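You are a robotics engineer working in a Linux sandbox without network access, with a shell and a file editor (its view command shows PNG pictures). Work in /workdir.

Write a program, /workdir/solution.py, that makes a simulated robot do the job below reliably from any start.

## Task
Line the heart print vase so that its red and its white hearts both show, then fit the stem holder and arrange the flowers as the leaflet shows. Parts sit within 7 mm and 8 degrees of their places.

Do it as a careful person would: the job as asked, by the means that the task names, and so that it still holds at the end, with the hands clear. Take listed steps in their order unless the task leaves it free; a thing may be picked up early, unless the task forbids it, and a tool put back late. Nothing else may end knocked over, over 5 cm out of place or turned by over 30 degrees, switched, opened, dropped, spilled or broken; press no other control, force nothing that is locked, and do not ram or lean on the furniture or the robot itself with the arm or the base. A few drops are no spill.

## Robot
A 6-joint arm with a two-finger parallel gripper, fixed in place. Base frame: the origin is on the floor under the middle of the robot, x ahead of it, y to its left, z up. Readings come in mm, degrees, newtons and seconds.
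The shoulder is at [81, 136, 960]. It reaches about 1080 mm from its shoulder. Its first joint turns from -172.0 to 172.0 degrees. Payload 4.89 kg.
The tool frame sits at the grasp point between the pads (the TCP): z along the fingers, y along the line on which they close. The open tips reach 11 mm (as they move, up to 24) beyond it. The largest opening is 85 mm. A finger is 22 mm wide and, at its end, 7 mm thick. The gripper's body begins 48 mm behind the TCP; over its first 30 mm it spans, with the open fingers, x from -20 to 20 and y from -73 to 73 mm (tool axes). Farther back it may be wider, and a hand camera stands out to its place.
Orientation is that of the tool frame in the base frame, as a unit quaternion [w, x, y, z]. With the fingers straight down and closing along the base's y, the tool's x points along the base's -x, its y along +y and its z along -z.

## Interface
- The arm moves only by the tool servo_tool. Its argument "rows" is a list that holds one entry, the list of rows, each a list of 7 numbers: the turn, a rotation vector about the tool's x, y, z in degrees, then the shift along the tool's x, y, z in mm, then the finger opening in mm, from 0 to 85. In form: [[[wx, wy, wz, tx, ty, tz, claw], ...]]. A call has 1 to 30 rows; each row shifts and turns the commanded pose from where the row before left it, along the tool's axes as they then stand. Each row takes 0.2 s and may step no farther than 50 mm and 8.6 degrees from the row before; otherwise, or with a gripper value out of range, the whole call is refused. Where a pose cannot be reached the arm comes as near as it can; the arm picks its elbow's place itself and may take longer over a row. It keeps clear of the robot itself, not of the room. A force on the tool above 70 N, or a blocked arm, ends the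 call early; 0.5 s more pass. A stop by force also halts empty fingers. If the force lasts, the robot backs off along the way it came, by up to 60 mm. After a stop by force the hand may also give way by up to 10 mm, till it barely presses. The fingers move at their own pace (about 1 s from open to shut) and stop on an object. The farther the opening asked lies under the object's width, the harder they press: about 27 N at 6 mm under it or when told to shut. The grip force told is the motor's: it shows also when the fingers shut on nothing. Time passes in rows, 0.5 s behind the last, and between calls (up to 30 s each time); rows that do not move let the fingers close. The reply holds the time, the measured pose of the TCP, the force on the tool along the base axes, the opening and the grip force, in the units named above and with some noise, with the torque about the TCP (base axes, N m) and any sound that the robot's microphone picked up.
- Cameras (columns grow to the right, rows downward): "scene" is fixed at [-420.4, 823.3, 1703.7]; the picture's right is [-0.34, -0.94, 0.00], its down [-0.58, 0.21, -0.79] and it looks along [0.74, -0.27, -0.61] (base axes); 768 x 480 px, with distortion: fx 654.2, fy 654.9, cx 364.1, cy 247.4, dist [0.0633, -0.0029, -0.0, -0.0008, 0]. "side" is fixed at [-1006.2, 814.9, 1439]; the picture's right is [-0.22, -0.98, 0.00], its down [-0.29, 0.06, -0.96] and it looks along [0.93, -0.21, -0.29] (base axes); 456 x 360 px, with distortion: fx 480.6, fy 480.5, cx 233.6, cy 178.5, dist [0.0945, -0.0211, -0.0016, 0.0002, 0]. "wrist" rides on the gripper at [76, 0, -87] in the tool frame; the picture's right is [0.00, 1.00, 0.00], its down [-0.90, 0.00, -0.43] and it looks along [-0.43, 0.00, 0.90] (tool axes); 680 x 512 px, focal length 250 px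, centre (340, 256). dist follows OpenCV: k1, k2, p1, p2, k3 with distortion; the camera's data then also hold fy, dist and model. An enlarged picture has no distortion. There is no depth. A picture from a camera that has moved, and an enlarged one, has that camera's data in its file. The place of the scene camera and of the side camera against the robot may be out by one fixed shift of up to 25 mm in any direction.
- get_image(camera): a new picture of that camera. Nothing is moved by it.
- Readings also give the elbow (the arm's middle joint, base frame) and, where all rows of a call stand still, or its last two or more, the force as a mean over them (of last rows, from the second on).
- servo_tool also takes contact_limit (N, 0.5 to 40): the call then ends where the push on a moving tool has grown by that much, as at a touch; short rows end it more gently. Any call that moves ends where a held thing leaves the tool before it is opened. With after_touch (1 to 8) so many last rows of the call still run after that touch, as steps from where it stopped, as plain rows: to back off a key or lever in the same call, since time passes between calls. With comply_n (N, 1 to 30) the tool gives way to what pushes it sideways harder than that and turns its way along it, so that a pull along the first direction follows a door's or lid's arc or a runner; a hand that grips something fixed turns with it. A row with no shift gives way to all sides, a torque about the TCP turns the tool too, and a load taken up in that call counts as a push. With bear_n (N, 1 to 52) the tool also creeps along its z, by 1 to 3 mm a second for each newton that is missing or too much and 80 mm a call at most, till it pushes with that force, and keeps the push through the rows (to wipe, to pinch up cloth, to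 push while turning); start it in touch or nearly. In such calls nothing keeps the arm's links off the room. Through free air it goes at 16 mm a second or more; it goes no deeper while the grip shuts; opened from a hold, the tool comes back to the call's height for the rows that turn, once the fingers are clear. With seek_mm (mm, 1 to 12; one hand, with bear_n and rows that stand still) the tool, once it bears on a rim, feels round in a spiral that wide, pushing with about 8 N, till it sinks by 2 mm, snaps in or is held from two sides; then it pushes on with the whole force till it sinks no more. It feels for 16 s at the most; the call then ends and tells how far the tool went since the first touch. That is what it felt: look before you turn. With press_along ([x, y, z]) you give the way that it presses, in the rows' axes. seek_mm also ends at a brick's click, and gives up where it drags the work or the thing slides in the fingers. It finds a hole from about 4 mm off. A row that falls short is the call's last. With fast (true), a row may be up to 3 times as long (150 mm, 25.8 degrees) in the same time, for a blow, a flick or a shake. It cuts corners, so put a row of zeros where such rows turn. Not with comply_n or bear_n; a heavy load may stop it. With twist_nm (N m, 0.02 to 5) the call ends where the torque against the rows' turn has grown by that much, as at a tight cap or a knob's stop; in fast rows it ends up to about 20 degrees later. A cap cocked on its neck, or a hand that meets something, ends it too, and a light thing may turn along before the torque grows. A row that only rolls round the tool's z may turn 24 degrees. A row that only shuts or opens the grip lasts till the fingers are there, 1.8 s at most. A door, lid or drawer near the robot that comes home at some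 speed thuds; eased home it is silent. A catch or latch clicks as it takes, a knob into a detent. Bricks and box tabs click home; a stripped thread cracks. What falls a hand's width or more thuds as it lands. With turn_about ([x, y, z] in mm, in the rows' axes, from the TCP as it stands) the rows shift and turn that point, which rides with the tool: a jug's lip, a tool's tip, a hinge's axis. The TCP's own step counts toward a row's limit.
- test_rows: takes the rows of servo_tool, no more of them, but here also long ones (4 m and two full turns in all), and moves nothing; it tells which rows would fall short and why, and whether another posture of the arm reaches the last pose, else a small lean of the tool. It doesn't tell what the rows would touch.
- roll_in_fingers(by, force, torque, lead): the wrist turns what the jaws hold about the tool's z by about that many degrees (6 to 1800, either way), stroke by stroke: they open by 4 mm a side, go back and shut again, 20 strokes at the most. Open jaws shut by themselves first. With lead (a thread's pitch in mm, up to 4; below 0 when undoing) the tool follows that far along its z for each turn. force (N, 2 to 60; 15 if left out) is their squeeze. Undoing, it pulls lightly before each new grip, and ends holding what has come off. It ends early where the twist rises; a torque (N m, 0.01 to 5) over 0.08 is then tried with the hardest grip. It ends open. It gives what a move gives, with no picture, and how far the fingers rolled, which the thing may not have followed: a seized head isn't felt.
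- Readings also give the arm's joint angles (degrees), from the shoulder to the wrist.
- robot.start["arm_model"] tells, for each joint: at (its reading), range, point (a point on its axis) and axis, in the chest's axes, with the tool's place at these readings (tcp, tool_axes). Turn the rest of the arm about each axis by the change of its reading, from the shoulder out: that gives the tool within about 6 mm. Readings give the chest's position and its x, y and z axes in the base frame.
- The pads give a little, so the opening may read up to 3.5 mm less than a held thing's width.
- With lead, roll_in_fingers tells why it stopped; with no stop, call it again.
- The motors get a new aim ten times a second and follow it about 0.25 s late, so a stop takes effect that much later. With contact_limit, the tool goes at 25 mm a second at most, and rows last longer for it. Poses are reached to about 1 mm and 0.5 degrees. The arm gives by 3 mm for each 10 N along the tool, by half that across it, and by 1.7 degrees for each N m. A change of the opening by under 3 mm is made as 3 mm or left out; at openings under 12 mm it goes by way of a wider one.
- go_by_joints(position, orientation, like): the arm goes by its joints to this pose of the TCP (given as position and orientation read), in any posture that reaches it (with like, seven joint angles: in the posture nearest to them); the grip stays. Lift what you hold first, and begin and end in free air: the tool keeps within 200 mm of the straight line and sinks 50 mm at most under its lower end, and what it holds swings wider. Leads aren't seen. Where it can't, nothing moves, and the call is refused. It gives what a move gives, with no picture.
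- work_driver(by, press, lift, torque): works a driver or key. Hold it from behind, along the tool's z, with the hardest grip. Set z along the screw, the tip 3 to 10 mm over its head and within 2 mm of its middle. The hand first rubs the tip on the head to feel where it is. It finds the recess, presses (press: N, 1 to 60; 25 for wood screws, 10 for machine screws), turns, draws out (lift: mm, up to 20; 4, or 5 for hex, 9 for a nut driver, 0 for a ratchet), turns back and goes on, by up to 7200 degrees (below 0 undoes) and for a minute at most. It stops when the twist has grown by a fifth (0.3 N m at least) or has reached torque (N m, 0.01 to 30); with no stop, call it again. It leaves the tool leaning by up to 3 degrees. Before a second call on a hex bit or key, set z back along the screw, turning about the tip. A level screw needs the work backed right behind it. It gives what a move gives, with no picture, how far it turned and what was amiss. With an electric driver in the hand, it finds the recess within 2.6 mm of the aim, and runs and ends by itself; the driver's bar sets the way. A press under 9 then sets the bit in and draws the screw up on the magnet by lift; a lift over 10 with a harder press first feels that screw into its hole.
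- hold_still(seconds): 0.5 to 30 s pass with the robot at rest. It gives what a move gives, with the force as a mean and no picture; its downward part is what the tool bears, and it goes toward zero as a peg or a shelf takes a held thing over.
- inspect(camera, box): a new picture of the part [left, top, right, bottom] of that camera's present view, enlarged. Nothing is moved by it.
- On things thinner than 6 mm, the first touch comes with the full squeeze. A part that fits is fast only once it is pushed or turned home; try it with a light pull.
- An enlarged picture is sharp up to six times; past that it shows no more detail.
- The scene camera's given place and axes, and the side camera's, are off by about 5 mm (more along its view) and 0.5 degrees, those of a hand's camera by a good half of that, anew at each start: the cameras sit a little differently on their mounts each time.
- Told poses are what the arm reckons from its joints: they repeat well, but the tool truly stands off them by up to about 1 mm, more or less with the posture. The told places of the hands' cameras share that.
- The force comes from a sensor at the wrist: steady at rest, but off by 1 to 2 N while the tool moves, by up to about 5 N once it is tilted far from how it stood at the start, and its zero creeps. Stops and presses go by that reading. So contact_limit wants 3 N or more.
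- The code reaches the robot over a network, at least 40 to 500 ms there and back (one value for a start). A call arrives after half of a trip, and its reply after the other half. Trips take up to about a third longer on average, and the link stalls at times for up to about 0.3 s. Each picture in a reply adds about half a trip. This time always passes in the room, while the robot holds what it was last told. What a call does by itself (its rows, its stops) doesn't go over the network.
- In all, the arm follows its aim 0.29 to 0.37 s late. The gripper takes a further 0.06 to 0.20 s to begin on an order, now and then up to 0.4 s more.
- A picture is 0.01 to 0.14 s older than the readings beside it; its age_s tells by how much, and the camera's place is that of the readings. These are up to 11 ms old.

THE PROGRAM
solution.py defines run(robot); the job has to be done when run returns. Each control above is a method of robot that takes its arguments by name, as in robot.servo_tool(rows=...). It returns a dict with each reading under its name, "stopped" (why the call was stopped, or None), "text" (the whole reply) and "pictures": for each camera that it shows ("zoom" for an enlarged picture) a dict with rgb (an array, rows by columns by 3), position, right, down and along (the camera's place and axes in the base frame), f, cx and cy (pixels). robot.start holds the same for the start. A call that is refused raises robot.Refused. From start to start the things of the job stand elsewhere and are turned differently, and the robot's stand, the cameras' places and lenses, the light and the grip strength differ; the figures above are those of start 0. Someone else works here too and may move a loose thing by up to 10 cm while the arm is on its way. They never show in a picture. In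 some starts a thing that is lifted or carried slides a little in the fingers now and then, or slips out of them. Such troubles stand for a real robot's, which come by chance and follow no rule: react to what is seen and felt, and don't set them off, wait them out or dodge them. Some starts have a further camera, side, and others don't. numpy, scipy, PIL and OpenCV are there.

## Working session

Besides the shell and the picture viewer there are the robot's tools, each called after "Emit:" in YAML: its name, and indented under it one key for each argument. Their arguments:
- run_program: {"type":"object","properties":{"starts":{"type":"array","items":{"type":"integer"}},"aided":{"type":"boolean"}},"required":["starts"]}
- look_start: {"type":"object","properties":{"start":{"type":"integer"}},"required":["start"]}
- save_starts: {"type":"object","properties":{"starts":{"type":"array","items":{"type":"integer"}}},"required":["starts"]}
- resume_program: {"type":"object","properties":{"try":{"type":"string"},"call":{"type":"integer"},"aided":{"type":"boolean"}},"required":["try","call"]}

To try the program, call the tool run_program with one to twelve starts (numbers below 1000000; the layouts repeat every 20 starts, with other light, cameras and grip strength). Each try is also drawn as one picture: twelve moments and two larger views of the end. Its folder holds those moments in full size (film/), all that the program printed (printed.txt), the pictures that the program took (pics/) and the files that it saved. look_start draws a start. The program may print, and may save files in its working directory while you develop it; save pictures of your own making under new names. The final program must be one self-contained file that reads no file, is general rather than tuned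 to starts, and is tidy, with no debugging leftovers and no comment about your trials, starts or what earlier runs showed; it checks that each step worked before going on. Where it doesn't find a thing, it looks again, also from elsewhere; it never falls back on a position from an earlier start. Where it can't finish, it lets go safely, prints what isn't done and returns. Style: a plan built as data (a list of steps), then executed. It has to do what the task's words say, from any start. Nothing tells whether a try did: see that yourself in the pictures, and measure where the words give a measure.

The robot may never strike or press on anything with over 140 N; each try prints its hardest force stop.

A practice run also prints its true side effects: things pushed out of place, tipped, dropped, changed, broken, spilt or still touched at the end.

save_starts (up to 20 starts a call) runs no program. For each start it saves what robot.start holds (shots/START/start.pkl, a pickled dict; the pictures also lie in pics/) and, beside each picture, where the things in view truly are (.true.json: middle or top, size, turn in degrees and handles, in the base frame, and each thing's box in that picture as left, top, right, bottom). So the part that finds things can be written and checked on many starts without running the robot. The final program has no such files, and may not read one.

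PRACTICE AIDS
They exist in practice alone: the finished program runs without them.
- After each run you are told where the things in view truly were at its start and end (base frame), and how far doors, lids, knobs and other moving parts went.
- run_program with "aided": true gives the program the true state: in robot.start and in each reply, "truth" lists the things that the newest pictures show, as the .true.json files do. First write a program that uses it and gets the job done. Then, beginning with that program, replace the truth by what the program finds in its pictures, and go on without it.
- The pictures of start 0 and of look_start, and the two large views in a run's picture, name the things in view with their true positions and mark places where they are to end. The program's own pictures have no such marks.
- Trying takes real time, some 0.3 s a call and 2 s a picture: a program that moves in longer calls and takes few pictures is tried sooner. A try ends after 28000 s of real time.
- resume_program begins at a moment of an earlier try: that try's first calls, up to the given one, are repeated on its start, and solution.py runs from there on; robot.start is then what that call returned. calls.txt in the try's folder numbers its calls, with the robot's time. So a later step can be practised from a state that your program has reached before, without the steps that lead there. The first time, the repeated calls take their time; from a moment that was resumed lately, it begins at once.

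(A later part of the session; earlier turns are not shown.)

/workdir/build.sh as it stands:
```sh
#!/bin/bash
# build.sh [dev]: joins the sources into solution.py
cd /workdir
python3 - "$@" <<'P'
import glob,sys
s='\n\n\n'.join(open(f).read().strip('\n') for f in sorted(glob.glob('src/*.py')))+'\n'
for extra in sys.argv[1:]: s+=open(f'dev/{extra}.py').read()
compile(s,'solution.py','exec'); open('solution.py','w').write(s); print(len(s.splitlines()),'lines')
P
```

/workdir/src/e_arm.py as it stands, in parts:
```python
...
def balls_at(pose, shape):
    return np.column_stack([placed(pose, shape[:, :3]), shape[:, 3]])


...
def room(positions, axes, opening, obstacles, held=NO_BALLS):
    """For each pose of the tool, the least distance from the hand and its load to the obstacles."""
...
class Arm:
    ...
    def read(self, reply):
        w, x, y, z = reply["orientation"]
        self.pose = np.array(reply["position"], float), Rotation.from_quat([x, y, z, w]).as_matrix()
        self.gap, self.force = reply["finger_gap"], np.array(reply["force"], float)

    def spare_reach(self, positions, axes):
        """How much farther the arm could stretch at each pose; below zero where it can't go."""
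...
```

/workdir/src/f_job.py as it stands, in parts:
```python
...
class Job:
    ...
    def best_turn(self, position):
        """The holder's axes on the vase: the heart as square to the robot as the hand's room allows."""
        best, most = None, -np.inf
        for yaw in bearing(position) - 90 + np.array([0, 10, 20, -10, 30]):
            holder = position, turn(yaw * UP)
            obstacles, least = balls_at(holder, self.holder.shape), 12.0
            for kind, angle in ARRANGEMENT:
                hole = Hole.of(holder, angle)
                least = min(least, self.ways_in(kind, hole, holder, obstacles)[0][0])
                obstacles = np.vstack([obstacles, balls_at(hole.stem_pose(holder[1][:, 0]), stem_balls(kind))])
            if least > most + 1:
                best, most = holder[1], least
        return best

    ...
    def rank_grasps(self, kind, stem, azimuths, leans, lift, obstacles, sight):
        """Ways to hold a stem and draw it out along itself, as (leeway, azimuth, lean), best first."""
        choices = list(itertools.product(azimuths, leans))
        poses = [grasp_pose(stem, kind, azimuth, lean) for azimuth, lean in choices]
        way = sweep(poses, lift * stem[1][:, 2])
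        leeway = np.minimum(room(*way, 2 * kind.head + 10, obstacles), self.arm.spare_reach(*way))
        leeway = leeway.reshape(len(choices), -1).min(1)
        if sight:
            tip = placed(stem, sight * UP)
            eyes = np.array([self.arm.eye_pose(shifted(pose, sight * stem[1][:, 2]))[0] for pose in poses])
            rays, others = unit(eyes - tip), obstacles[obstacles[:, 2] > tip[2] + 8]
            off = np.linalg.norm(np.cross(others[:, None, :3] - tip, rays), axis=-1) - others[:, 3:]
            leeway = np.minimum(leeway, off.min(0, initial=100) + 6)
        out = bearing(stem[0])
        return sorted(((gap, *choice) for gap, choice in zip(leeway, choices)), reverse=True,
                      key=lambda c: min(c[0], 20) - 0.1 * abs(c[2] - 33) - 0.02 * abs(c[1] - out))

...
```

```bash
cd /workdir && cat dev/dbg.py dev/ld.py dev/mont.py; ls runs; ls shots/8; cat shots/8/pics/000_scene.true.json 2>/dev/null | head -c 3000
```

```text
# ================= development wrapper (not part of the final program)
import pickle as _pk, sys as _sys, time as _time, traceback as _tb
np.set_printoptions(precision=1, suppress=True, linewidth=200)
_LOG=open('log.txt','w'); _N=[0]; _TRUTH=[None]; _VIEWS=[]
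def _log(*a): print(*a,file=_LOG,flush=True)
def _caller():
    f=_sys._getframe(2); out=[]
    while f:
        n=f.f_code.co_name
        if not n.startswith('_') and n not in('run','<module>','send','move','shift','<listcomp>','w') and 'self' in f.f_locals: out.append(n)
        f=f.f_back
    return '<'.join(out[:3])
class _Robot:
    def __init__(s,r): s.r=r; s.start=r.start; s.Refused=r.Refused
    def __getattr__(s,n):
        def w(**k):
            _N[0]+=1; l=getattr(s.r,n)(**k)
            if 'truth' in l and l['truth']: _TRUTH[0]=l['truth']
            if 'position' in l:
                _log(f"{_N[0]:3d} {l['clock']:6.1f} {_caller():34s}",len(k['rows'][0]) if 'rows' in k else n,np.array(l['position']),'F',np.array(l['force']),'g',l['finger_gap'],l['finger_force'],(l['stopped'] or '')[:70],l.get('sound','') or '',*[x for x in l if x.startswith('out of')])
            else: _log(f"{_N[0]:3d}        {_caller():34s}",n,k.get('box',''))
            return l
        return w
def _true(name,near=None):
    ts=[t for t in (_TRUTH[0] or []) if name in t['name'] and 'centre' in t]
    if near is not None: ts=sorted(ts,key=lambda t:np.linalg.norm(np.array(t['centre'])-near))[:1]
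    return [(t['centre'],t['yaw'],t['tilt'],t['foot_top_z']) for t in ts]
def _wrap(owner,name,show):
    old=owner[name] if isinstance(owner,dict) else getattr(owner,name)
    def w(*a,**k):
        t=_time.process_time(); r=old(*a,**k); t=_time.process_time()-t
        _log('       >',name,show(r,*a),f'({t:.1f}s)' if t>.5 else ''); return r
    if isinstance(owner,dict): owner[name]=w
    else: setattr(owner,name,w)
_G=globals()
_wrap(_G,'fit',lambda r,v,m,p,*a:f'{getattr(m,"func",m).__name__} {r[0][0]} d{r[0][0]-p[0]} turn{turn_of(r[0][1]@p[1].T)} q={r[1]:.2f}')
_wrap(_G,'trace',lambda r,v,s,k,e,sw:f'{k.name} end{s[1].T@(r[0]-s[0])} head{s[1].T@(r[1]-s[0])} seen={r[2]:.2f}')
_wrap(_G,'calibrate',lambda r,*a:f'mount {r[0][0]} {turn_of(r[0][1])} holder {r[1][0]} err {r[2]:.2f}')
_wrap(_G,'find_block',lambda r,*a:f"{r[0][0]} yaw {bearing(r[0][1][:,0]):.0f} {' '.join(f'{k.name[0]}{r[2][h]:.2f}' for h,k in r[1].items())}")
_wrap(Arm,'route',lambda r,*a:' '.join(str(p[0].round()) for p in r))
_wrap(Job,'best_turn',lambda r,*a:f'yaw {bearing(r[:,0]):.0f}')
def _held(r,j,*a):
    p=compose(j.arm.pose,j.in_hand); k=getattr(j.held,'kind',None)
    mid=placed(p,k.length/2*UP) if k else p[0]
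    return f'in hand {j.in_hand[0]} axis {j.in_hand[1][:,2]*57.3} | at {p[0]} mid {mid} true {_true(k.name if k else j.held.name.split()[-1],mid)}'
_wrap(Job,'see_held_stem',_held); _wrap(Job,'see_held_part',_held)
_wrap(Job,'take_stem',lambda r,j,k,a:f'{k.name} {a} lean {r}')
_T0=_time.time()
def _state(j):
    d={k:v for k,v in j.__dict__.items() if k not in('robot','arm')}
    def enc(v):
        if isinstance(v,Part): return ('part',v.name,{k:x for k,x in v.__dict__.items() if k not in('edges','guesses')})
        if isinstance(v,Stem): return ('stem',v.kind.name,{k:x for k,x in v.__dict__.items() if k!='kind'})
        if isinstance(v,list): return ('list',[enc(x) for x in v])
        return ('raw',v)
    return {k:enc(v) for k,v in d.items()},j.arm.mount,j.arm.opening
def _restore(j,st):
    def dec(e,old=None):
        if e[0]=='part': old.__dict__.update(e[2]); return old
        if e[0]=='stem': x=Stem({k.name:k for k in BUNCH}[e[1]],None); x.__dict__.update(e[2]); return x
        if e[0]=='list': return [dec(x) for x in e[1]]
        return e[1]
    for k,e in st[0].items(): setattr(j,k,dec(e,getattr(j,k,None)))
    j.arm.mount,j.arm.opening=st[1:]
_RESUME=[None]
def _step(i,f):
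    def w(j,*a):
        if _RESUME[0] is not None: _restore(j,_pk.loads(_RESUME[0])); _RESUME[0]=None
        if j.held is None: _pk.dump(_state(j),open(f'state{i}.pkl','wb'))
        _log(f'=== step {i} {f.__name__} {[getattr(x,"name",x) for x in a]} after call {_N[0]} wall {_time.time()-_T0:.0f}s cpu {_time.process_time():.0f}s')
        return f(j,*a)
    return w
PLAN=[(n,_step(i,f),a) for i,(n,f,a) in enumerate(PLAN)]
_run=run
def run(robot):
    try: _run(_Robot(robot))
    except Exception: print(_tb.format_exc()[-1500:])
import glob,pickle,sys,time
import numpy as np
np.set_printoptions(precision=2, suppress=True, linewidth=170)
def src(g,pat='src/[a-e]_*.py'):
    for f in sorted(glob.glob('/workdir/'+pat)): exec(compile(open(f).read(),f,'exec'),g)
def datasets():
    for f in sorted(glob.glob('/workdir/runs/013_*/data.pkl')):
        d=pickle.load(open(f,'rb')); d['name']=f.split('/')[-2]; yield d
def tr(d,n): return [t for k,t in d['truth'].items() if k[0]==n]
NOM=(np.zeros(3),np.eye(3))
import cv2
def draw(view,pose,edges,col=(0,255,0),im=None):
    im=np.ascontiguousarray(view.rgb[:,:,::-1].astype(np.uint8)) if im is None else im
    P=pose[0]+edges[0]@pose[1].T
    for u in view.project(P): cv2.circle(im,(int(round(u[0]*16)),int(round(u[1]*16))),12,col,-1,cv2.LINE_AA,4)
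    return im
def sheet(ims,cols,out='/workdir/v/a.png',sc=1):
    h=max(i.shape[0] for i in ims); w=max(i.shape[1] for i in ims)
    ims=[np.pad(i if i.ndim==3 else np.dstack([i]*3),((0,h-i.shape[0]),(0,w-i.shape[1]),(0,0))) for i in ims]
    while len(ims)%cols: ims.append(np.zeros_like(ims[0]))
    m=np.vstack([np.hstack(ims[i:i+cols]) for i in range(0,len(ims),cols)])
    cv2.imwrite(out,cv2.resize(m,None,fx=sc,fy=sc,interpolation=cv2.INTER_AREA) if sc!=1 else m)
import json
def load(f):
    d=json.load(open(f[:-4]+'.json')); d['rgb']=np.ascontiguousarray(cv2.imread(f)[:,:,::-1]); return d
def pics(run): return sorted(glob.glob(f'/workdir/runs/{run}*/pics/*zoom.png'))
import sys,cv2,numpy as np,glob
# usage: mont.py out cols scale files...
out,cols,sc=sys.argv[1],int(sys.argv[2]),float(sys.argv[3])
ims=[]
for f in sys.argv[4:]:
    im=cv2.imread(f); w,h=int(680*sc),int(512*sc)
    k=min(w/im.shape[1],h/im.shape[0]); im=cv2.resize(im,None,fx=k,fy=k,interpolation=cv2.INTER_AREA)
    c=np.zeros((h,w,3),np.uint8); c[:im.shape[0],:im.shape[1]]=im[:h,:w]
    cv2.putText(c,f.split('/')[-1][:-4],(3,14),0,0.5,(0,255,255),1); ims.append(c)
while len(ims)%cols: ims.append(np.zeros_like(ims[0]))
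cv2.imwrite(out,np.vstack([np.hstack(ims[i:i+cols]) for i in range(0,len(ims),cols)]))
002_start8
003_start8
004_start8
005_start8
006_start8
007_start8
008_start8
009_start8
010_start8
013_start20
013_start22
013_start23
013_start26
013_start29
013_start30
013_start33
013_start37
014_start8
015_start8
016_start8
017_start8
pics
start.pkl
{"time_s": 0.0, "things": [{"name": "heart print vase", "centre": [554.0, 676.0, 833.0], "size": [85.0, 85.0, 146.0], "yaw": 59.0, "tilt": 0, "foot_top_z": [760.0, 905.0], "box": [353, 171, 410, 272]}, {"name": "pink card liner", "centre": [421.0, 787.0, 831.0], "size": [75.0, 75.0, 127.0], "yaw": -48.0, "tilt": 0, "foot_top_z": [768.0, 895.0], "box": [276, 126, 327, 213]}, {"name": "stem holder", "centre": [343.0, 716.0, 796.0], "size": [92.0, 92.0, 56.0], "yaw": -48.0, "tilt": 0, "foot_top_z": [768.0, 824.0], "box": [224, 191, 281, 241]}, {"name": "heart pick", "centre": [705.0, 533.0, 864.0], "size": [50.0, 18.0, 201.0], "yaw": -52.0, "tilt": 1, "foot_top_z": [763.0, 965.0], "box": [477, 240, 514, 320]}, {"name": "red rose", "centre": [657.0, 592.0, 847.0], "size": [38.0, 37.0, 169.0], "yaw": -52.0, "tilt": 0, "foot_top_z": [763.0, 932.0], "box": [441, 220, 470, 285]}, {"name": "white rosebud", "centre": [560.0, 515.0, 831.0], "size": [31.0, 30.0, 135.0], "yaw": -52.0, "tilt": 1, "foot_top_z": [763.0, 898.0], "box": [371, 279, 395, 326]}, {"name": "red rose", "centre": [750.0, 475.0, 847.0], "size": [38.0, 37.0, 169.0], "yaw": -52.0, "tilt": 0, "foot_top_z": [763.0, 932.0], "box": [513, 294, 550, 357]}, {"name": "pink rosebud", "centre": [606.0, 456.0, 830.0], "size": [31.0, 30.0, 135.0], "yaw": -52.0, "tilt": 0, "foot_top_z": [763.0, 898.0], "box": [405, 317, 430, 364]}, {"name": "red rose", "centre": [609.0, 555.0, 848.0], "size":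 [38.0, 37.0, 169.0], "yaw": -52.0, "tilt": 1, "foot_top_z": [763.0, 932.0], "box": [406, 239, 436, 305]}, {"name": "white rosebud", "centre": [653.0, 398.0, 830.0], "size": [31.0, 30.0, 135.0], "yaw": -52.0, "tilt": 0, "foot_top_z": [763.0, 898.0], "box": [442, 359, 469, 406]}, {"name": "red rose", "centre": [700.0, 436.0, 848.0], "size": [38.0, 37.0, 169.0], "yaw": -52.0, "tilt": 1, "foot_top_z": [763.0, 932.0], "box": [479, 319, 513, 381]}, {"name": "pink rosebud", "centre": [654.0, 495.0, 831.0], "size": [31.0, 30.0, 135.0], "yaw": -52.0, "tilt": 1, "foot_top_z": [763.0, 898.0], "box": [439, 294, 465, 341]}, {"name": "red card liner", "centre": [258.0, 806.0, 831.0], "size": [75.0, 75.0, 127.0], "yaw": -48.0, "tilt": 0, "foot_top_z": [768.0, 895.0], "box": [176, 114, 236, 200]}]}
```

View /workdir/start0/pics/000_scene.png

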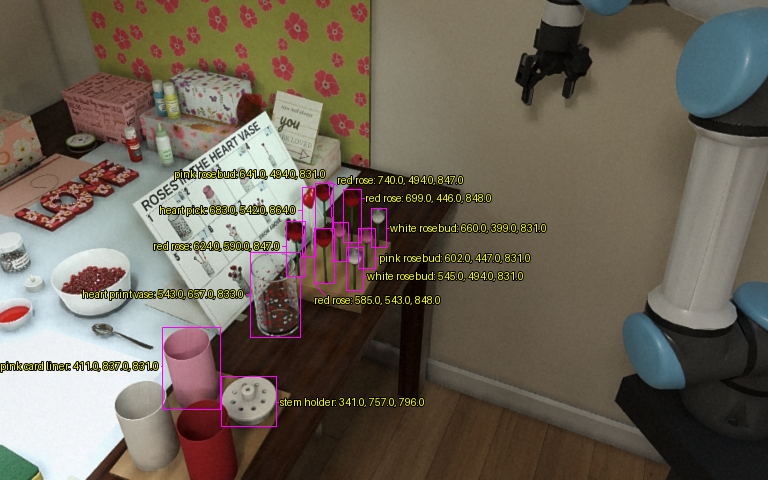

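```bash
cd /workdir && ls v | head -50; ls runs/002_start8 runs/002_start8/pics runs/003_start8/pics | head -60; ls pics | head
```

```text
a.png
b.png
m0.png
m1.png
m2.png
m3.png
m4.png
runs/002_start8:
calls.txt
film
film.png
pics
printed.txt
solution.py

runs/002_start8/pics:
000_scene.json
000_scene.png
000_side.json
000_side.png
000_wrist.json
000_wrist.png
001_zoom.json
001_zoom.png
002_zoom.json
002_zoom.png
003_zoom.json
003_zoom.png
004_zoom.json
004_zoom.png
005_zoom.json
005_zoom.png
006_zoom.json
006_zoom.png
007_zoom.json
007_zoom.png

runs/003_start8/pics:
000_scene.json
000_scene.png
000_side.json
000_side.png
000_wrist.json
000_wrist.png
004_wrist.json
004_wrist.png
005_zoom.json
005_zoom.png
007_wrist.json
007_wrist.png
008_zoom.json
008_zoom.png
011_wrist.json
011_wrist.png
012_zoom.json
012_zoom.png
```

```bash
cd /workdir && python3 dev/mont.py v/a.png 3 0.8 runs/002_start8/pics/00[1-6]_zoom.png runs/003_start8/pics/*zoom.png
```

```text
(no output)
```

View /workdir/v/a.png

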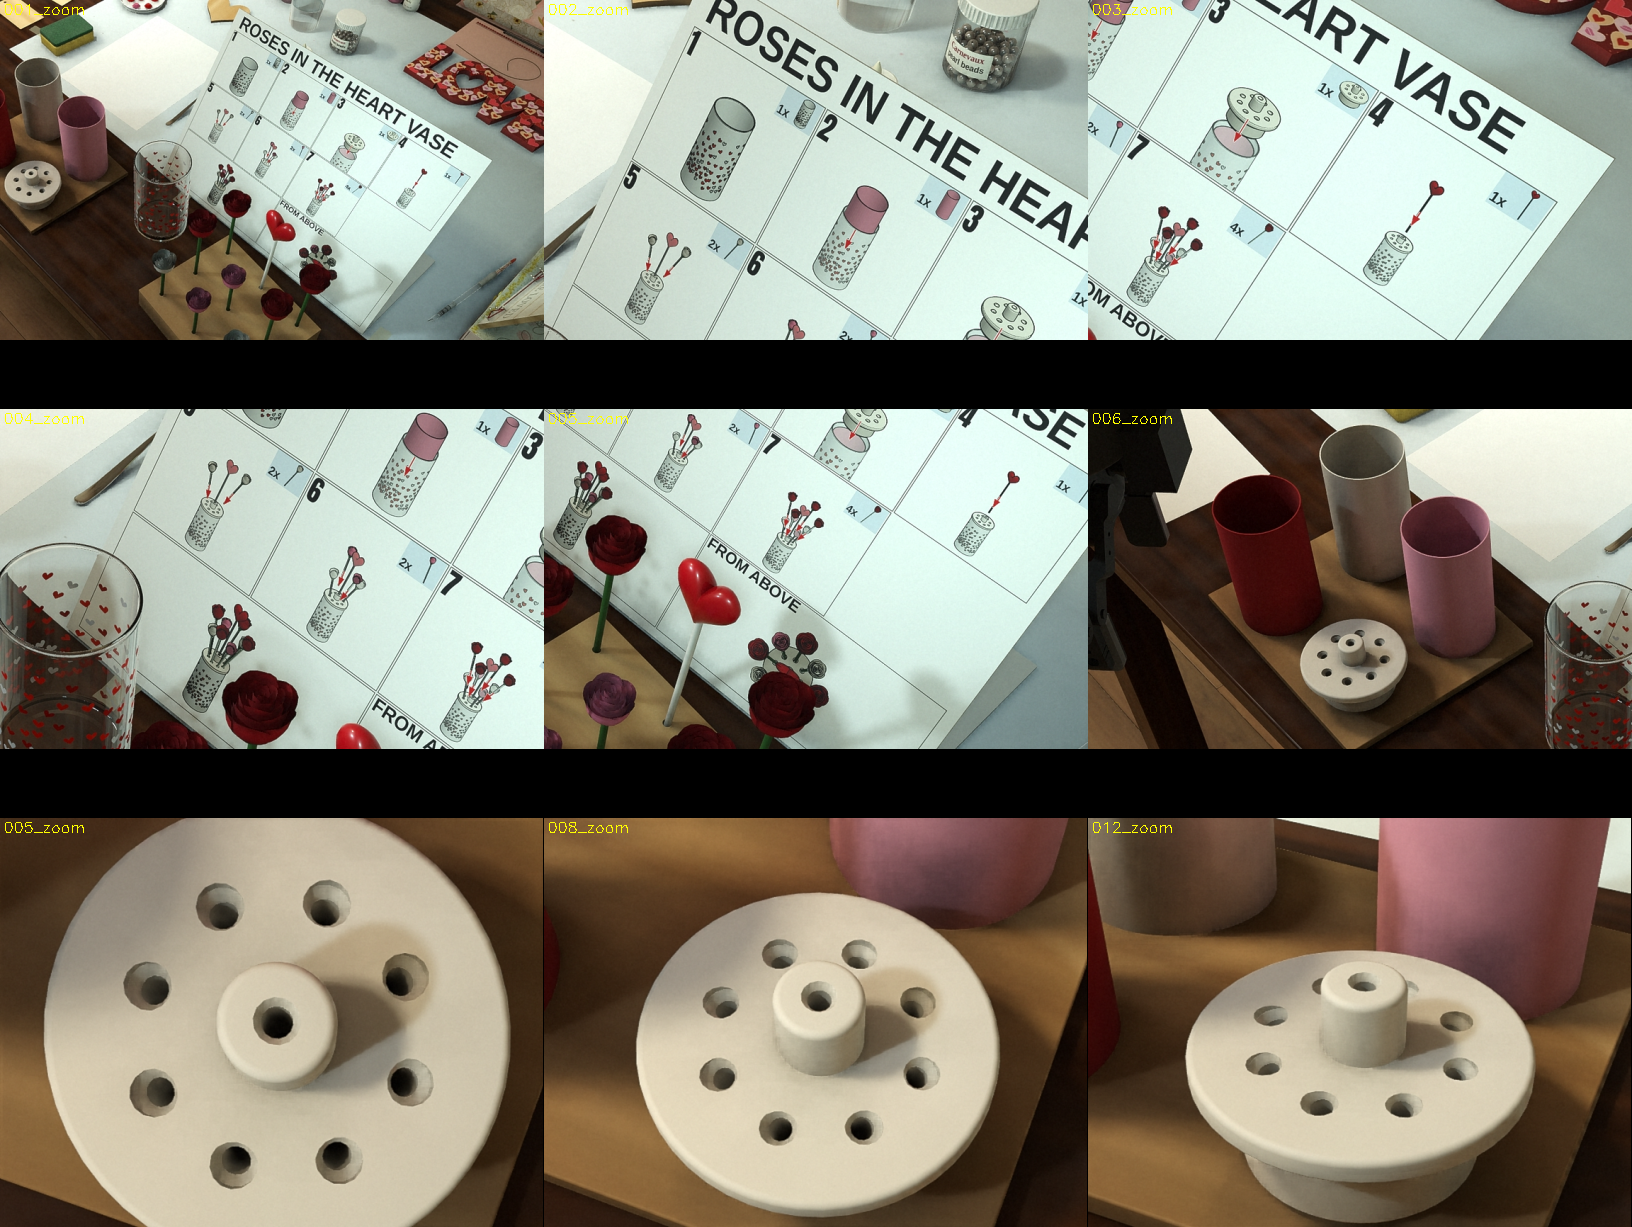

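```bash
cd /workdir && python3 - <<'P'
s=open('src/f_job.py').read()
s=s.replace("leeway = np.minimum(room(*way, 2 * kind.head + 10, obstacles), self.arm.spare_reach(*way))","leeway = np.minimum(room(*way, 2 * kind.head + 10, obstacles), 2 * self.arm.spare_reach(*way))")
s=s.replace("off.min(0, initial=100) + 6)","off.min(0, initial=100) + 10)")
s=s.replace("obstacles, least = balls_at(holder, self.holder.shape), 12.0","obstacles, least = balls_at(holder, self.holder.shape), 9.0")
open('src/f_job.py','w').write(s)
P
./build.sh dbg
```

```text
1387 lines
```

Emit:
run_program:
  starts: [0,1,2,3,4,5]
  aided: true

```text
start 0: the program ran to its end; ended at 36 s after 28 calls; force stops 0; side effects: liner pink is still touched; picture: runs/018_start0/film.png
truly, at the start (base frame, mm): heart print vase middle [543.0, 657.0, 833.0], turned 38.0 degrees; pink card liner middle [411.0, 837.0, 831.0], turned -41.0 degrees; stem holder middle [341.0, 757.0, 796.0], turned -41.0 degrees; heart pick middle [683.0, 542.0, 864.0], turned -40.0 degrees; red rose middle [624.0, 590.0, 847.0], turned -40.0 degrees; white rosebud middle [545.0, 494.0, 831.0], turned -40.0 degrees; red rose middle [740.0, 494.0, 847.0], turned -40.0 degrees; pink rosebud middle [602.0, 447.0, 831.0], turned -40.0 degrees; red rose middle [585.0, 543.0, 848.0], turned -40.0 degrees; white rosebud middle [660.0, 399.0, 831.0], turned -40.0 degrees; red rose middle [699.0, 446.0, 848.0], turned -40.0 degrees; pink rosebud middle [641.0, 494.0, 831.0], turned -40.0 degrees
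truly, at the end (base frame, mm): heart print vase middle [543.0, 657.0, 833.0], turned 38.0 degrees; pink card liner middle [410.0, 837.0, 831.0], turned -41.0 degrees; stem holder middle [341.0, 757.0, 796.0], turned -41.0 degrees; heart pick middle [683.0, 542.0, 864.0], turned -40.0 degrees; red rose middle [624.0, 590.0, 847.0], turned -40.0 degrees; white rosebud middle [545.0, 494.0, 831.0], turned -40.0 degrees; red rose middle [740.0, 494.0, 847.0], turned -40.0 degrees; pink rosebud middle [602.0, 447.0, 831.0], turned -40.0 degrees; red rose middle [585.0, 543.0, 848.0], turned -40.0 degrees; white rosebud middle [660.0, 399.0, 831.0], turned -40.0 degrees; red rose middle [699.0, 446.0, 848.0], turned -40.0 degrees; pink rosebud middle [641.0, 494.0, 831.0], turned -40.0 degrees; white card liner middle [318.0, 918.0, 831.0], turned -41.0 degrees; liner board middle [329.0, 837.0, 764.0], turned -41.0 degrees; red card liner middle [247.0, 837.0, 831.0], turned -41.0 degrees; teaspoon middle [605.0, 951.0, 767.0], turned 47.0 degrees
Could not line the vase with the pink liner: it slipped out of the fingers.
Not done: line the vase with the pink liner; fit the stem holder; put a heart pick in the middle hole; put a white rosebud in the hole at 45 degrees; put a white rosebud in the hole at 225 degrees; put a pink rosebud in the hole at 135 degrees; put a pink rosebud in the hole at 315 degrees; put a red rose in the hole at 90 degrees; put a red rose in the hole at 0 degrees; put a red rose in the hole at 180 degrees; put a red rose in the hole at 270 degrees; take the hand clear

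start 1: the program ran to its end; ended at 269 s after 167 calls; force stops 0; side effects: stem is still touched; picture: runs/018_start1/film.png
truly, at the start (base frame, mm): heart print vase middle [535.0, 692.0, 833.0], turned 30.0 degrees; pink card liner middle [404.0, 818.0, 831.0], turned -45.0 degrees; stem holder middle [329.0, 743.0, 796.0], turned -45.0 degrees; heart pick middle [709.0, 531.0, 864.0], turned -60.0 degrees; red rose middle [670.0, 597.0, 848.0], turned -60.0 degrees; white rosebud middle [563.0, 532.0, 831.0], turned -60.0 degrees; red rose middle [745.0, 466.0, 848.0], turned -60.0 degrees; pink rosebud middle [601.0, 470.0, 831.0], turned -60.0 degrees; red rose middle [617.0, 566.0, 848.0], turned -60.0 degrees; white rosebud middle [638.0, 405.0, 831.0], turned -60.0 degrees; red rose middle [691.0, 435.0, 848.0], turned -60.0 degrees; pink rosebud middle [653.0, 500.0, 831.0], turned -60.0 degrees
truly, at the end (base frame, mm): heart print vase middle [535.0, 692.0, 833.0], turned 30.0 degrees; pink card liner middle [534.0, 692.0, 836.0], turned -48.0 degrees; stem holder middle [534.0, 692.0, 903.0], turned -38.0 degrees; heart pick middle [536.0, 692.0, 994.0], turned -42.0 degrees; red rose middle [670.0, 596.0, 847.0], turned -60.0 degrees; white rosebud middle [496.0, 686.0, 944.0], turned -50.0 degrees; red rose middle [746.0, 466.0, 847.0], turned -60.0 degrees; pink rosebud middle [529.0, 730.0, 944.0], turned -108.0 degrees; red rose middle [617.0, 566.0, 848.0], turned -60.0 degrees; white rosebud middle [572.0, 696.0, 944.0], turned 40.0 degrees; red rose middle [567.0, 734.0, 1006.0], turned -50.0 degrees; pink rosebud middle [537.0, 654.0, 944.0], turned -107.0 degrees; leaflet middle [771.0, 700.0, 893.0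], turned -45.0 degrees; teaspoon middle [605.0, 951.0, 767.0], turned 47.0 degrees; white card liner middle [316.0, 906.0, 831.0], turned -45.0 degrees; stem block middle [654.0, 500.0, 780.0], turned -60.0 degrees
truly, parts that move: butterfly box flap turns from 0 (shut) to 95 (open) degrees: -0 at the start, -0 to -0 on the way, -0 at the end; easel strut turns from 0 (shut) to 45 (open) degrees: 45.2 at the start, 45.2 to 45.2 on the way, 45.2 at the end
Could not put a red rose in the hole at 90 degrees: the arm did not get there (out of reach).
Not done: put a red rose in the hole at 90 degrees; put a red rose in the hole at 0 degrees; put a red rose in the hole at 180 degrees; put a red rose in the hole at 270 degrees; take the hand clear

start 2: the program ran to its end; ended at 107 s after 75 calls; force stops 0; side effects: stem holder is still touched; picture: runs/018_start2/film.png
truly, at the start (base frame, mm): heart print vase middle [485.0, 710.0, 833.0], turned 29.0 degrees; pink card liner middle [396.0, 821.0, 831.0], turned -42.0 degrees; stem holder middle [325.0, 742.0, 796.0], turned -42.0 degrees; heart pick middle [707.0, 539.0, 864.0], turned -48.0 degrees; red rose middle [654.0, 595.0, 847.0], turned -48.0 degrees; white rosebud middle [563.0, 511.0, 831.0], turned -48.0 degrees; red rose middle [755.0, 484.0, 847.0], turned -48.0 degrees; pink rosebud middle [613.0, 457.0, 831.0], turned -48.0 degrees; red rose middle [609.0, 554.0, 848.0], turned -48.0 degrees; white rosebud middle [663.0, 401.0, 831.0], turned -48.0 degrees; red rose middle [708.0, 441.0, 848.0], turned -48.0 degrees; pink rosebud middle [658.0, 497.0, 831.0], turned -48.0 degrees
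truly, at the end (base frame, mm): heart print vase middle [485.0, 711.0, 833.0], turned 31.0 degrees; pink card liner middle [485.0, 709.0, 836.0], turned -43.0 degrees; stem holder middle [485.0, 709.0, 908.0], turned -33.0 degrees; heart pick middle [707.0, 539.0, 864.0], turned -48.0 degrees; red rose middle [654.0, 595.0, 847.0], turned -48.0 degrees; white rosebud middle [563.0, 511.0, 831.0], turned -48.0 degrees; red rose middle [755.0, 484.0, 847.0], turned -48.0 degrees; pink rosebud middle [613.0, 457.0, 831.0], turned -48.0 degrees; red rose middle [609.0, 554.0, 848.0], turned -48.0 degrees; white rosebud middle [663.0, 401.0, 831.0], turned -48.0 degrees; red rose middle [708.0, 441.0, 848.0], turned -48.0 degrees; pink rosebud middle [658.0, 497.0, 831.0], turned -48.0 degrees; liner board middle [314.0, 822.0, 764.0], turned -42.0 degrees; leaflet middle [751.0, 703.0, 893.0], turned -43.0 degrees; white card liner middle [304.0, 904.0, 831.0], turned -42.0 degrees; red card liner middle [232.0, 824.0, 831.0], turned -42.0 degrees
Could not fit the stem holder: the holder does not go home.
Not done: fit the stem holder; put a heart pick in the middle hole; put a white rosebud in the hole at 45 degrees; put a white rosebud in the hole at 225 degrees; put a pink rosebud in the hole at 135 degrees; put a pink rosebud in the hole at 315 degrees; put a red rose in the hole at 90 degrees; put a red rose in the hole at 0 degrees; put a red rose in the hole at 180 degrees; put a red rose in the hole at 270 degrees; take the hand clear

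start 3: the program ran to its end; ended at 263 s after 164 calls; force stops 0; side effects: stem is still touched; picture: runs/018_start3/film.png
truly, at the start (base frame, mm): heart print vase middle [560.0, 692.0, 833.0], turned 44.0 degrees; pink card liner middle [424.0, 788.0, 831.0], turned -49.0 degrees; stem holder middle [344.0, 719.0, 796.0], turned -49.0 degrees; heart pick middle [680.0, 545.0, 864.0], turned -46.0 degrees; red rose middle [626.0, 599.0, 847.0], turned -46.0 degrees; white rosebud middle [537.0, 511.0, 831.0], turned -46.0 degrees; red rose middle [731.0, 492.0, 847.0], turned -46.0 degrees; pink rosebud middle [589.0, 459.0, 830.0], turned -46.0 degrees; red rose middle [582.0, 556.0, 848.0], turned -46.0 degrees; white rosebud middle [641.0, 405.0, 831.0], turned -46.0 degrees; red rose middle [685.0, 447.0, 848.0], turned -46.0 degrees; pink rosebud middle [632.0, 501.0, 831.0], turned -46.0 degrees; red card liner middle [261.0, 811.0, 831.0], turned -49.0 degrees
truly, at the end (base frame, mm): heart print vase middle [561.0, 692.0, 833.0], turned 45.0 degrees; pink card liner middle [561.0, 693.0, 836.0], turned -51.0 degrees; stem holder middle [560.0, 692.0, 903.0], turned -38.0 degrees; heart pick middle [562.0, 693.0, 994.0], turned -35.0 degrees; red rose middle [626.0, 599.0, 847.0], turned -46.0 degrees; white rosebud middle [598.0, 696.0, 944.0], turned 24.0 degrees; red rose middle [730.0, 491.0, 847.0], turned -46.0 degrees; pink rosebud middle [554.0, 730.0, 944.0], turned -98.0 degrees; red rose middle [582.0, 556.0, 898.0], turned -46.0 degrees; white rosebud middle [522.0, 686.0, 944.0], turned -45.0 degrees; red rose middle [685.0, 447.0, 848.0], turned -46.0 degrees; pink rosebud middle [564.0, 654.0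, 944.0], turned 26.0 degrees; stem block middle [633.0, 502.0, 780.0], turned -46.0 degrees; leaflet middle [771.0, 700.0, 893.0], turned -45.0 degrees; liner board middle [343.0, 800.0, 764.0], turned -49.0 degrees; white card liner middle [343.0, 882.0, 831.0], turned -49.0 degrees
truly, parts that move: butterfly box flap turns from 0 (shut) to 95 (open) degrees: -0 at the start, -0 to -0 on the way, -0 at the end
Could not put a red rose in the hole at 90 degrees: no clear way was found.
Not done: put a red rose in the hole at 90 degrees; put a red rose in the hole at 0 degrees; put a red rose in the hole at 180 degrees; put a red rose in the hole at 270 degrees; take the hand clear

start 4: the program ran to its end; ended at 85 s after 49 calls; force stops 0; side effects: liner pink on the floor; picture: runs/018_start4/film.png
truly, at the start (base frame, mm): heart print vase middle [479.0, 668.0, 833.0], turned 56.0 degrees; pink card liner middle [383.0, 839.0, 831.0], turned -44.0 degrees; stem holder middle [309.0, 763.0, 796.0], turned -44.0 degrees; heart pick middle [704.0, 527.0, 864.0], turned -54.0 degrees; red rose middle [658.0, 588.0, 847.0], turned -54.0 degrees; white rosebud middle [559.0, 514.0, 831.0], turned -54.0 degrees; red rose middle [747.0, 467.0, 847.0], turned -54.0 degrees; pink rosebud middle [603.0, 454.0, 830.0], turned -54.0 degrees; red rose middle [609.0, 552.0, 848.0], turned -54.0 degrees; white rosebud middle [647.0, 393.0, 830.0], turned -54.0 degrees; red rose middle [696.0, 430.0, 848.0], turned -54.0 degrees; pink rosebud middle [652.0, 491.0, 831.0], turned -54.0 degrees
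truly, at the end (base frame, mm): heart print vase middle [479.0, 668.0, 833.0], turned 56.0 degrees; pink card liner middle [421.0, 523.0, 38.0], turned -99.0 degrees; stem holder middle [309.0, 763.0, 796.0], turned -44.0 degrees; heart pick middle [704.0, 527.0, 864.0], turned -54.0 degrees; red rose middle [658.0, 588.0, 847.0], turned -54.0 degrees; white rosebud middle [559.0, 514.0, 831.0], turned -54.0 degrees; red rose middle [747.0, 467.0, 847.0], turned -54.0 degrees; pink rosebud middle [603.0, 454.0, 830.0], turned -54.0 degrees; red rose middle [609.0, 552.0, 848.0], turned -54.0 degrees; white rosebud middle [647.0, 393.0, 830.0], turned -54.0 degrees; red rose middle [696.0, 430.0, 848.0], turned -54.0 degrees; pink rosebud middle [652.0, 491.0, 831.0], turned -54.0 degrees; red card liner middle [218.0, 848.0, 831.0], turned -44.0 degrees; liner board middle [301.0, 843.0, 764.0], turned -44.0 degrees; white card liner middle [294.0, 925.0, 831.0], turned -44.0 degrees
Could not fit the stem holder: the liner is not seen in the vase.
Not done: fit the stem holder; put a heart pick in the middle hole; put a white rosebud in the hole at 45 degrees; put a white rosebud in the hole at 225 degrees; put a pink rosebud in the hole at 135 degrees; put a pink rosebud in the hole at 315 degrees; put a red rose in the hole at 90 degrees; put a red rose in the hole at 0 degrees; put a red rose in the hole at 180 degrees; put a red rose in the hole at 270 degrees; take the hand clear

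start 5: the program ran to its end; ended at 93 s after 69 calls; force stops 0; side effects: stem holder is still touched; picture: runs/018_start5/film.png
truly, at the start (base frame, mm): heart print vase middle [532.0, 653.0, 833.0], turned 39.0 degrees; pink card liner middle [416.0, 849.0, 831.0], turned -38.0 degrees; stem holder middle [350.0, 766.0, 796.0], turned -38.0 degrees; heart pick middle [703.0, 546.0, 864.0], turned -40.0 degrees; red rose middle [644.0, 595.0, 847.0], turned -40.0 degrees; white rosebud middle [565.0, 499.0, 831.0], turned -40.0 degrees; red rose middle [759.0, 498.0, 847.0], turned -40.0 degrees; pink rosebud middle [622.0, 451.0, 830.0], turned -40.0 degrees; red rose middle [605.0, 548.0, 848.0], turned -40.0 degrees; white rosebud middle [679.0, 404.0, 831.0], turned -40.0 degrees; red rose middle [718.0, 449.0, 848.0], turned -40.0 degrees; pink rosebud middle [661.0, 498.0, 831.0], turned -40.0 degrees
truly, at the end (base frame, mm): heart print vase middle [533.0, 653.0, 833.0], turned 41.0 degrees; pink card liner middle [534.0, 655.0, 836.0], turned -40.0 degrees; stem holder middle [535.0, 654.0, 907.0], turned -38.0 degrees; heart pick middle [703.0, 546.0, 864.0], turned -40.0 degrees; red rose middle [644.0, 595.0, 847.0], turned -40.0 degrees; white rosebud middle [565.0, 499.0, 831.0], turned -40.0 degrees; red rose middle [759.0, 498.0, 847.0], turned -40.0 degrees; pink rosebud middle [622.0, 451.0, 830.0], turned -40.0 degrees; red rose middle [605.0, 548.0, 848.0], turned -40.0 degrees; white rosebud middle [679.0, 404.0, 831.0], turned -40.0 degrees; red rose middle [718.0, 449.0, 848.0], turned -40.0 degrees; pink rosebud middle [661.0, 498.0, 831.0], turned -40.0 degrees; stem block middle [662.0, 498.0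, 780.0], turned -40.0 degrees; leaflet middle [770.0, 700.0, 893.0], turned -45.0 degrees; liner board middle [334.0, 845.0, 764.0], turned -38.0 degrees; red card liner middle [252.0, 841.0, 831.0], turned -38.0 degrees
Could not fit the stem holder: the holder does not go home.
Not done: fit the stem holder; put a heart pick in the middle hole; put a white rosebud in the hole at 45 degrees; put a white rosebud in the hole at 225 degrees; put a pink rosebud in the hole at 135 degrees; put a pink rosebud in the hole at 315 degrees; put a red rose in the hole at 90 degrees; put a red rose in the hole at 0 degrees; put a red rose in the hole at 180 degrees; put a red rose in the hole at 270 degrees; take the hand clear
```

```bash
cd /workdir; tail -22 runs/018_start0/log.txt | cut -c1-220; echo ------; sed -n '/=== step 1/,$p' runs/018_start4/log.txt | cut -c1-240
```

```text
 17        look<view<find                     inspect [279, 179, 407, 276]
       > fit vase_edges [543.2 653.9 906.1] d[-0.3  0.1  1.1] turn[ 0.1 -0.  -0. ] q=0.71 
       > fit vase_edges [544.4 656.4 906.1] d[-0.5 -0.4  1.1] turn[ 0.1  0.1 -0. ] q=0.81 
       > route [ 384.  774. 1019.] 
 18   25.0 travel<view<find                   6 [ 385.7  774.6 1019.9] F [-0.4  0.5 -0.4] g 85.2 0.0  
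 19        look<view<find                     inspect [226, 122, 478, 312]
       > fit liner_edges [412.8 837.3 893.4] d[-0.7  3.5 -0.6] turn[-0.1 -0.  -0. ] q=0.88 
       > fit liner_edges [412.6 837.2 893.7] d[ 0.1 -0.4 -0.3] turn[-0.1 -0.1 -0. ] q=0.92 
       > route [408. 832. 940.] 
 20   27.2 travel<pick<line_vase              3 [407.6 831.8 939.6] F [-0.7  0.3 -1.8] g 85.2 0.0  
 21        look<pick<line_vase                inspect [207, 87, 464, 281]
       > fit liner_edges [412.  837.2 894.6] d[-0.6  0.   0.6] turn[ 0.1 -0.1 -0. ] q=0.94 
       > fit liner_edges [412.9 837.7 893.5] d[-0.3 -0.1 -0.5] turn[-0.1  0.2  0. ] q=0.83 
 22   28.2 settle<pick<line_vase              1 [408.3 831.5 940.3] F [-1.   0.2 -1.2] g 85.2 0.0  
 23   30.9 feel<pick<line_vase                10 [408.5 831.4 894.9] F [-1.7  0.4 -1.1] g 85.2 0.0  
 24        look<pick<line_vase                inspect [181, 107, 495, 343]
       > fit liner_edges [412.  837.  894.4] d[ 0.  -0.2  0.4] turn[-0.  0. -0.] q=0.98 
       > fit liner_edges [412.  837.  894.4] d[-0.6 -0.8  0.4] turn[-0.  -0.1 -0. ] q=0.98 
 25   32.0 settle<pick<line_vase              1 [407.6 832.  895.7] F [-0.8  0.5 -0.8] g 85.2 0.0  
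 26   32.9 settle<pick<line_vase              1 [408.2 830.6 895. ] F [-1.4  0.4 -1.3] g 85.2 0.0  
 27   33.7 settle<pick<line_vase              1 [407.4 832.  894.8] F [-1.1  0.3 -1.1] g 85.2 0.0  
 28   35.6 grip<pick<line_vase                3 [407.2 831.9 895. ] F [-1.3 -0.1 -1. ] g 73.6 0.0 stopped in row 3: the held thing left the tool; the commanded pose is  
------
=== step 1 line_vase [] after call 15 wall 40s cpu 5s
       > route [ 517.  605. 1061.] 
 16   30.1 travel<view<find                   8 [ 517.4  606.3 1061. ] F [ 0.  -0.3  0.5] g 85.3 0.1  
 17        look<view<find                     inspect [280, 177, 408, 274]
       > fit vase_edges [559.4 655.9 905. ] d[-0.2  0.1 -0. ] turn[-0.  0. -0.] q=0.29 
       > fit vase_edges [562.1 672.3 905. ] d[-0.4 -0.2  0. ] turn[0. 0. 0.] q=0.27 
       > route [ 560.  350. 1160.] 
 18   33.4 travel<overview<find               7 [ 558.5  349.  1160.4] F [-0.3  0.7  0.1] g 85.3 0.2  
 19        look<overview<find                 inspect [96, 30, 540, 364]
       > route [ 424.  506. 1160.] 
 20   36.6 travel<overview<find               6 [ 424.2  506.6 1159.2] F [ 0.3 -0.1 -0.1] g 85.3 0.1  
 21        look<overview<find                 inspect [142, 57, 552, 366]
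       > route [ 247.  612. 1160.] 
 22   39.6 travel<overview<find               6 [ 247.1  612.7 1160.3] F [ 0.3 -0.1  0.2] g 85.3 0.0  
 23        look<overview<find                 inspect [124, 3, 603, 364]
       > fit liner_edges [383.  838.4 893.3] d[-0.5 -1.4 -0.7] turn[-0. -0. -0.] q=0.90 
       > fit liner_edges [294.4 926.  891.9] d[-1.2  2.2 -2.1] turn[ 0.1 -0.4  0. ] q=0.81 
       > fit liner_edges [486.8 679.1 896.2] d[-0.8 -2.8  2.2] turn[ 0.3  0.  -0. ] q=0.57 
       > fit liner_edges [287.  711.4 892.1] d[-0.5  1.6 -1.9] turn[-0.3  0.2 -0. ] q=0.50 
       > fit liner_edges [218.9 849.4 891.4] d[-0.6  1.6 -2.6] turn[ 0. -0.  0.] q=0.95 
       > fit liner_edges [321.9 689.9 895.3] d[0.4 0.1 1.3] turn[-0.1  0.1  0. ] q=0.47 
       > fit liner_edges [588.8 623.5 896.4] d[-0.7 -0.3  2.4] turn[-0.2  0.   0. ] q=0.33 
       > fit liner_edges [677.3 550.1 892.9] d[-0.2  0.3 -1.1] turn[ 0.2 -0.   0. ] q=0.37 
       > route [ 264.  637. 1061.] 
 24   42.6 travel<view<find                   3 [ 264.4  636.4 1060.8] F [ 0.3 -0.1  0.3] g 85.3 0.1  
 25        look<view<find                     inspect [271, 167, 414, 274]
       > fit vase_edges [289.4 698.3 904.9] d[-0.1  0.5 -0.1] turn[-0.1 -0.   0. ] q=0.48 
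       > fit vase_edges [276.6 682.1 905.4] d[ 0.1 -0.3  0.4] turn[-0.  0.  0.] q=0.52 
       > route [ 354.  776. 1020.] 
 26   45.3 travel<view<find                   5 [ 354.1  775.7 1020.7] F [-0.3  0.2  0.4] g 85.3 0.0  
 27        look<view<find                     inspect [225, 123, 477, 313]
       > fit liner_edges [382.3 838.3 892.3] d[ 0.8  2.5 -1.7] turn[-0.  -0.1  0. ] q=0.60 
       > fit liner_edges [382.9 839.4 894.5] d[-0.8 -1.   0.5] turn[-0.4  0.1  0. ] q=0.92 
       > route [379. 834. 940.] 
 28   47.8 travel<pick<line_vase              3 [379.  833.8 940. ] F [ 0.2 -0.4  0.6] g 85.3 0.0  
 29        look<pick<line_vase                inspect [210, 84, 471, 281]
       > fit liner_edges [382.9 839.7 895.5] d[-0.   0.3  1.5] turn[0. 0. 0.] q=0.96 
       > fit liner_edges [382.8 839.7 895.5] d[-1.5 -1.1  1.5] turn[-0.3  0.2  0. ] q=0.96 
 30   49.7 settle<pick<line_vase              1 [379.2 833.5 942. ] F [ 0.1 -0.2  0.4] g 85.3 0.0  
 31   51.0 settle<pick<line_vase              1 [379.4 834.9 940.8] F [ 0.  -0.1  0.8] g 85.3 0.1  
 32   52.3 settle<pick<line_vase              1 [379.1 833.5 941.9] F [0.  0.  0.5] g 85.3 0.1  
 33   55.4 feel<pick<line_vase                10 [379.2 833.7 896.4] F [ 0.  -0.3  0.5] g 85.3 0.1  
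 34        look<pick<line_vase                inspect [183, 105, 499, 343]
       > fit liner_edges [382.6 840.1 895.4] d[-0.3  0.3  1.4] turn[-0.  0.  0.] q=0.97 
       > fit liner_edges [382.6 840.  895.4] d[-1.7 -2.7  1.4] turn[-0.3  0.2  0. ] q=0.97 
 35   57.3 settle<pick<line_vase              1 [378.1 834.1 896.5] F [ 0.1 -0.3  0.9] g 85.3 0.2  
 36   59.4 grip<pick<line_vase                3 [378.5 835.1 897.1] F [0.3 0.2 2. ] g 72.0 2.7  
 37   61.6 pick<line_vase                     6 [378.4 834.7 946. ] F [ 0.2 -0.1 -0.1] g 72.0 2.3  
       > route [ 285.  667. 1131.] [ 274.  676. 1058.] 
 38   64.7 travel<line_vase                   9 [ 274.5  675.2 1058.3] F [ 0.7 -0.3  0.9] g 72.0 2.2  
 39        look<see_held_part<line_vase       inspect [177, 98, 500, 341]
       > fit liner_edges [ 276.4  681.  1057.4] d[-1.   0.   0.7] turn[0.4 0.3 0.2] q=0.82 
       > fit liner_edges [ 275.3  680.9 1057.5] d[-2.1 -0.1  0.8] turn[ 0.3 -0.2  4.1] q=0.96 
       > see_held_part in hand [-4.6  1.4  3.2] axis [-24.6  -0.3 -51.7] | at [ 275.3  680.9 1057.5] mid [ 275.3  680.9 1057.5] true [([276.0, 682.0, 992.0], -32.0, 1, [928.0, 1057.0])] 
 40   67.0 settle<line_vase                   2 [ 275.6  675.5 1038.9] F [0.1 0.1 1.4] g 72.0 2.3  
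 41   68.2 settle<line_vase                   1 [ 275.6  675.7 1037.6] F [0.3 0.3 1.2] g 72.0 2.4  
 42   69.5 settle<line_vase                   1 [ 275.9  674.5 1038.4] F [0.9 0.3 0.6] g 72.0 2.4  
 43   72.4 feel<line_vase                     9 [ 276.4  674.6 1018. ] F [ 0.5 -0.3  0.8] g 72.0 2.4  
 44   77.3 feel<line_vase                     19 [276.1 673.5 927.3] F [ 0.6 -0.3  0.8] g 72.0 2.3  
 45   79.4 grip<let_go<line_vase              3 [276.1 673.5 927.2] F [0.4 0.  0.7] g 84.8 0.0  
 46   81.3 let_go<line_vase                   4 [276.3 673.8 977.4] F [0.4 0.1 0.1] g 84.8 0.0  
=== step 2 fit_holder [] after call 46 wall 114s cpu 6s
       > route [ 252.  621. 1061.] 
 47   83.0 travel<view<find                   3 [ 251.4  620.9 1061.2] F [-0.2 -0.2  0.4] g 84.8 0.1  
 48        look<view<find                     inspect [271, 166, 415, 274]
       > fit vase_edges [276.3 681.7 904.9] d[-0.3 -0.5 -0.1] turn[ 0. -0.  0.] q=0.42 
       > fit vase_edges [266.6 689.1 904.9] d[-1.  -0.  -0.1] turn[-0. -0. -0.] q=0.47 
 49        look<fit_holder                    inspect [260, 125, 429, 252]
       > fit liner_outline [276.4 681.2 898. ] d[-0.2 -0.9 -0. ] turn[ 0.1  0.  -0. ] q=0.20 
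```

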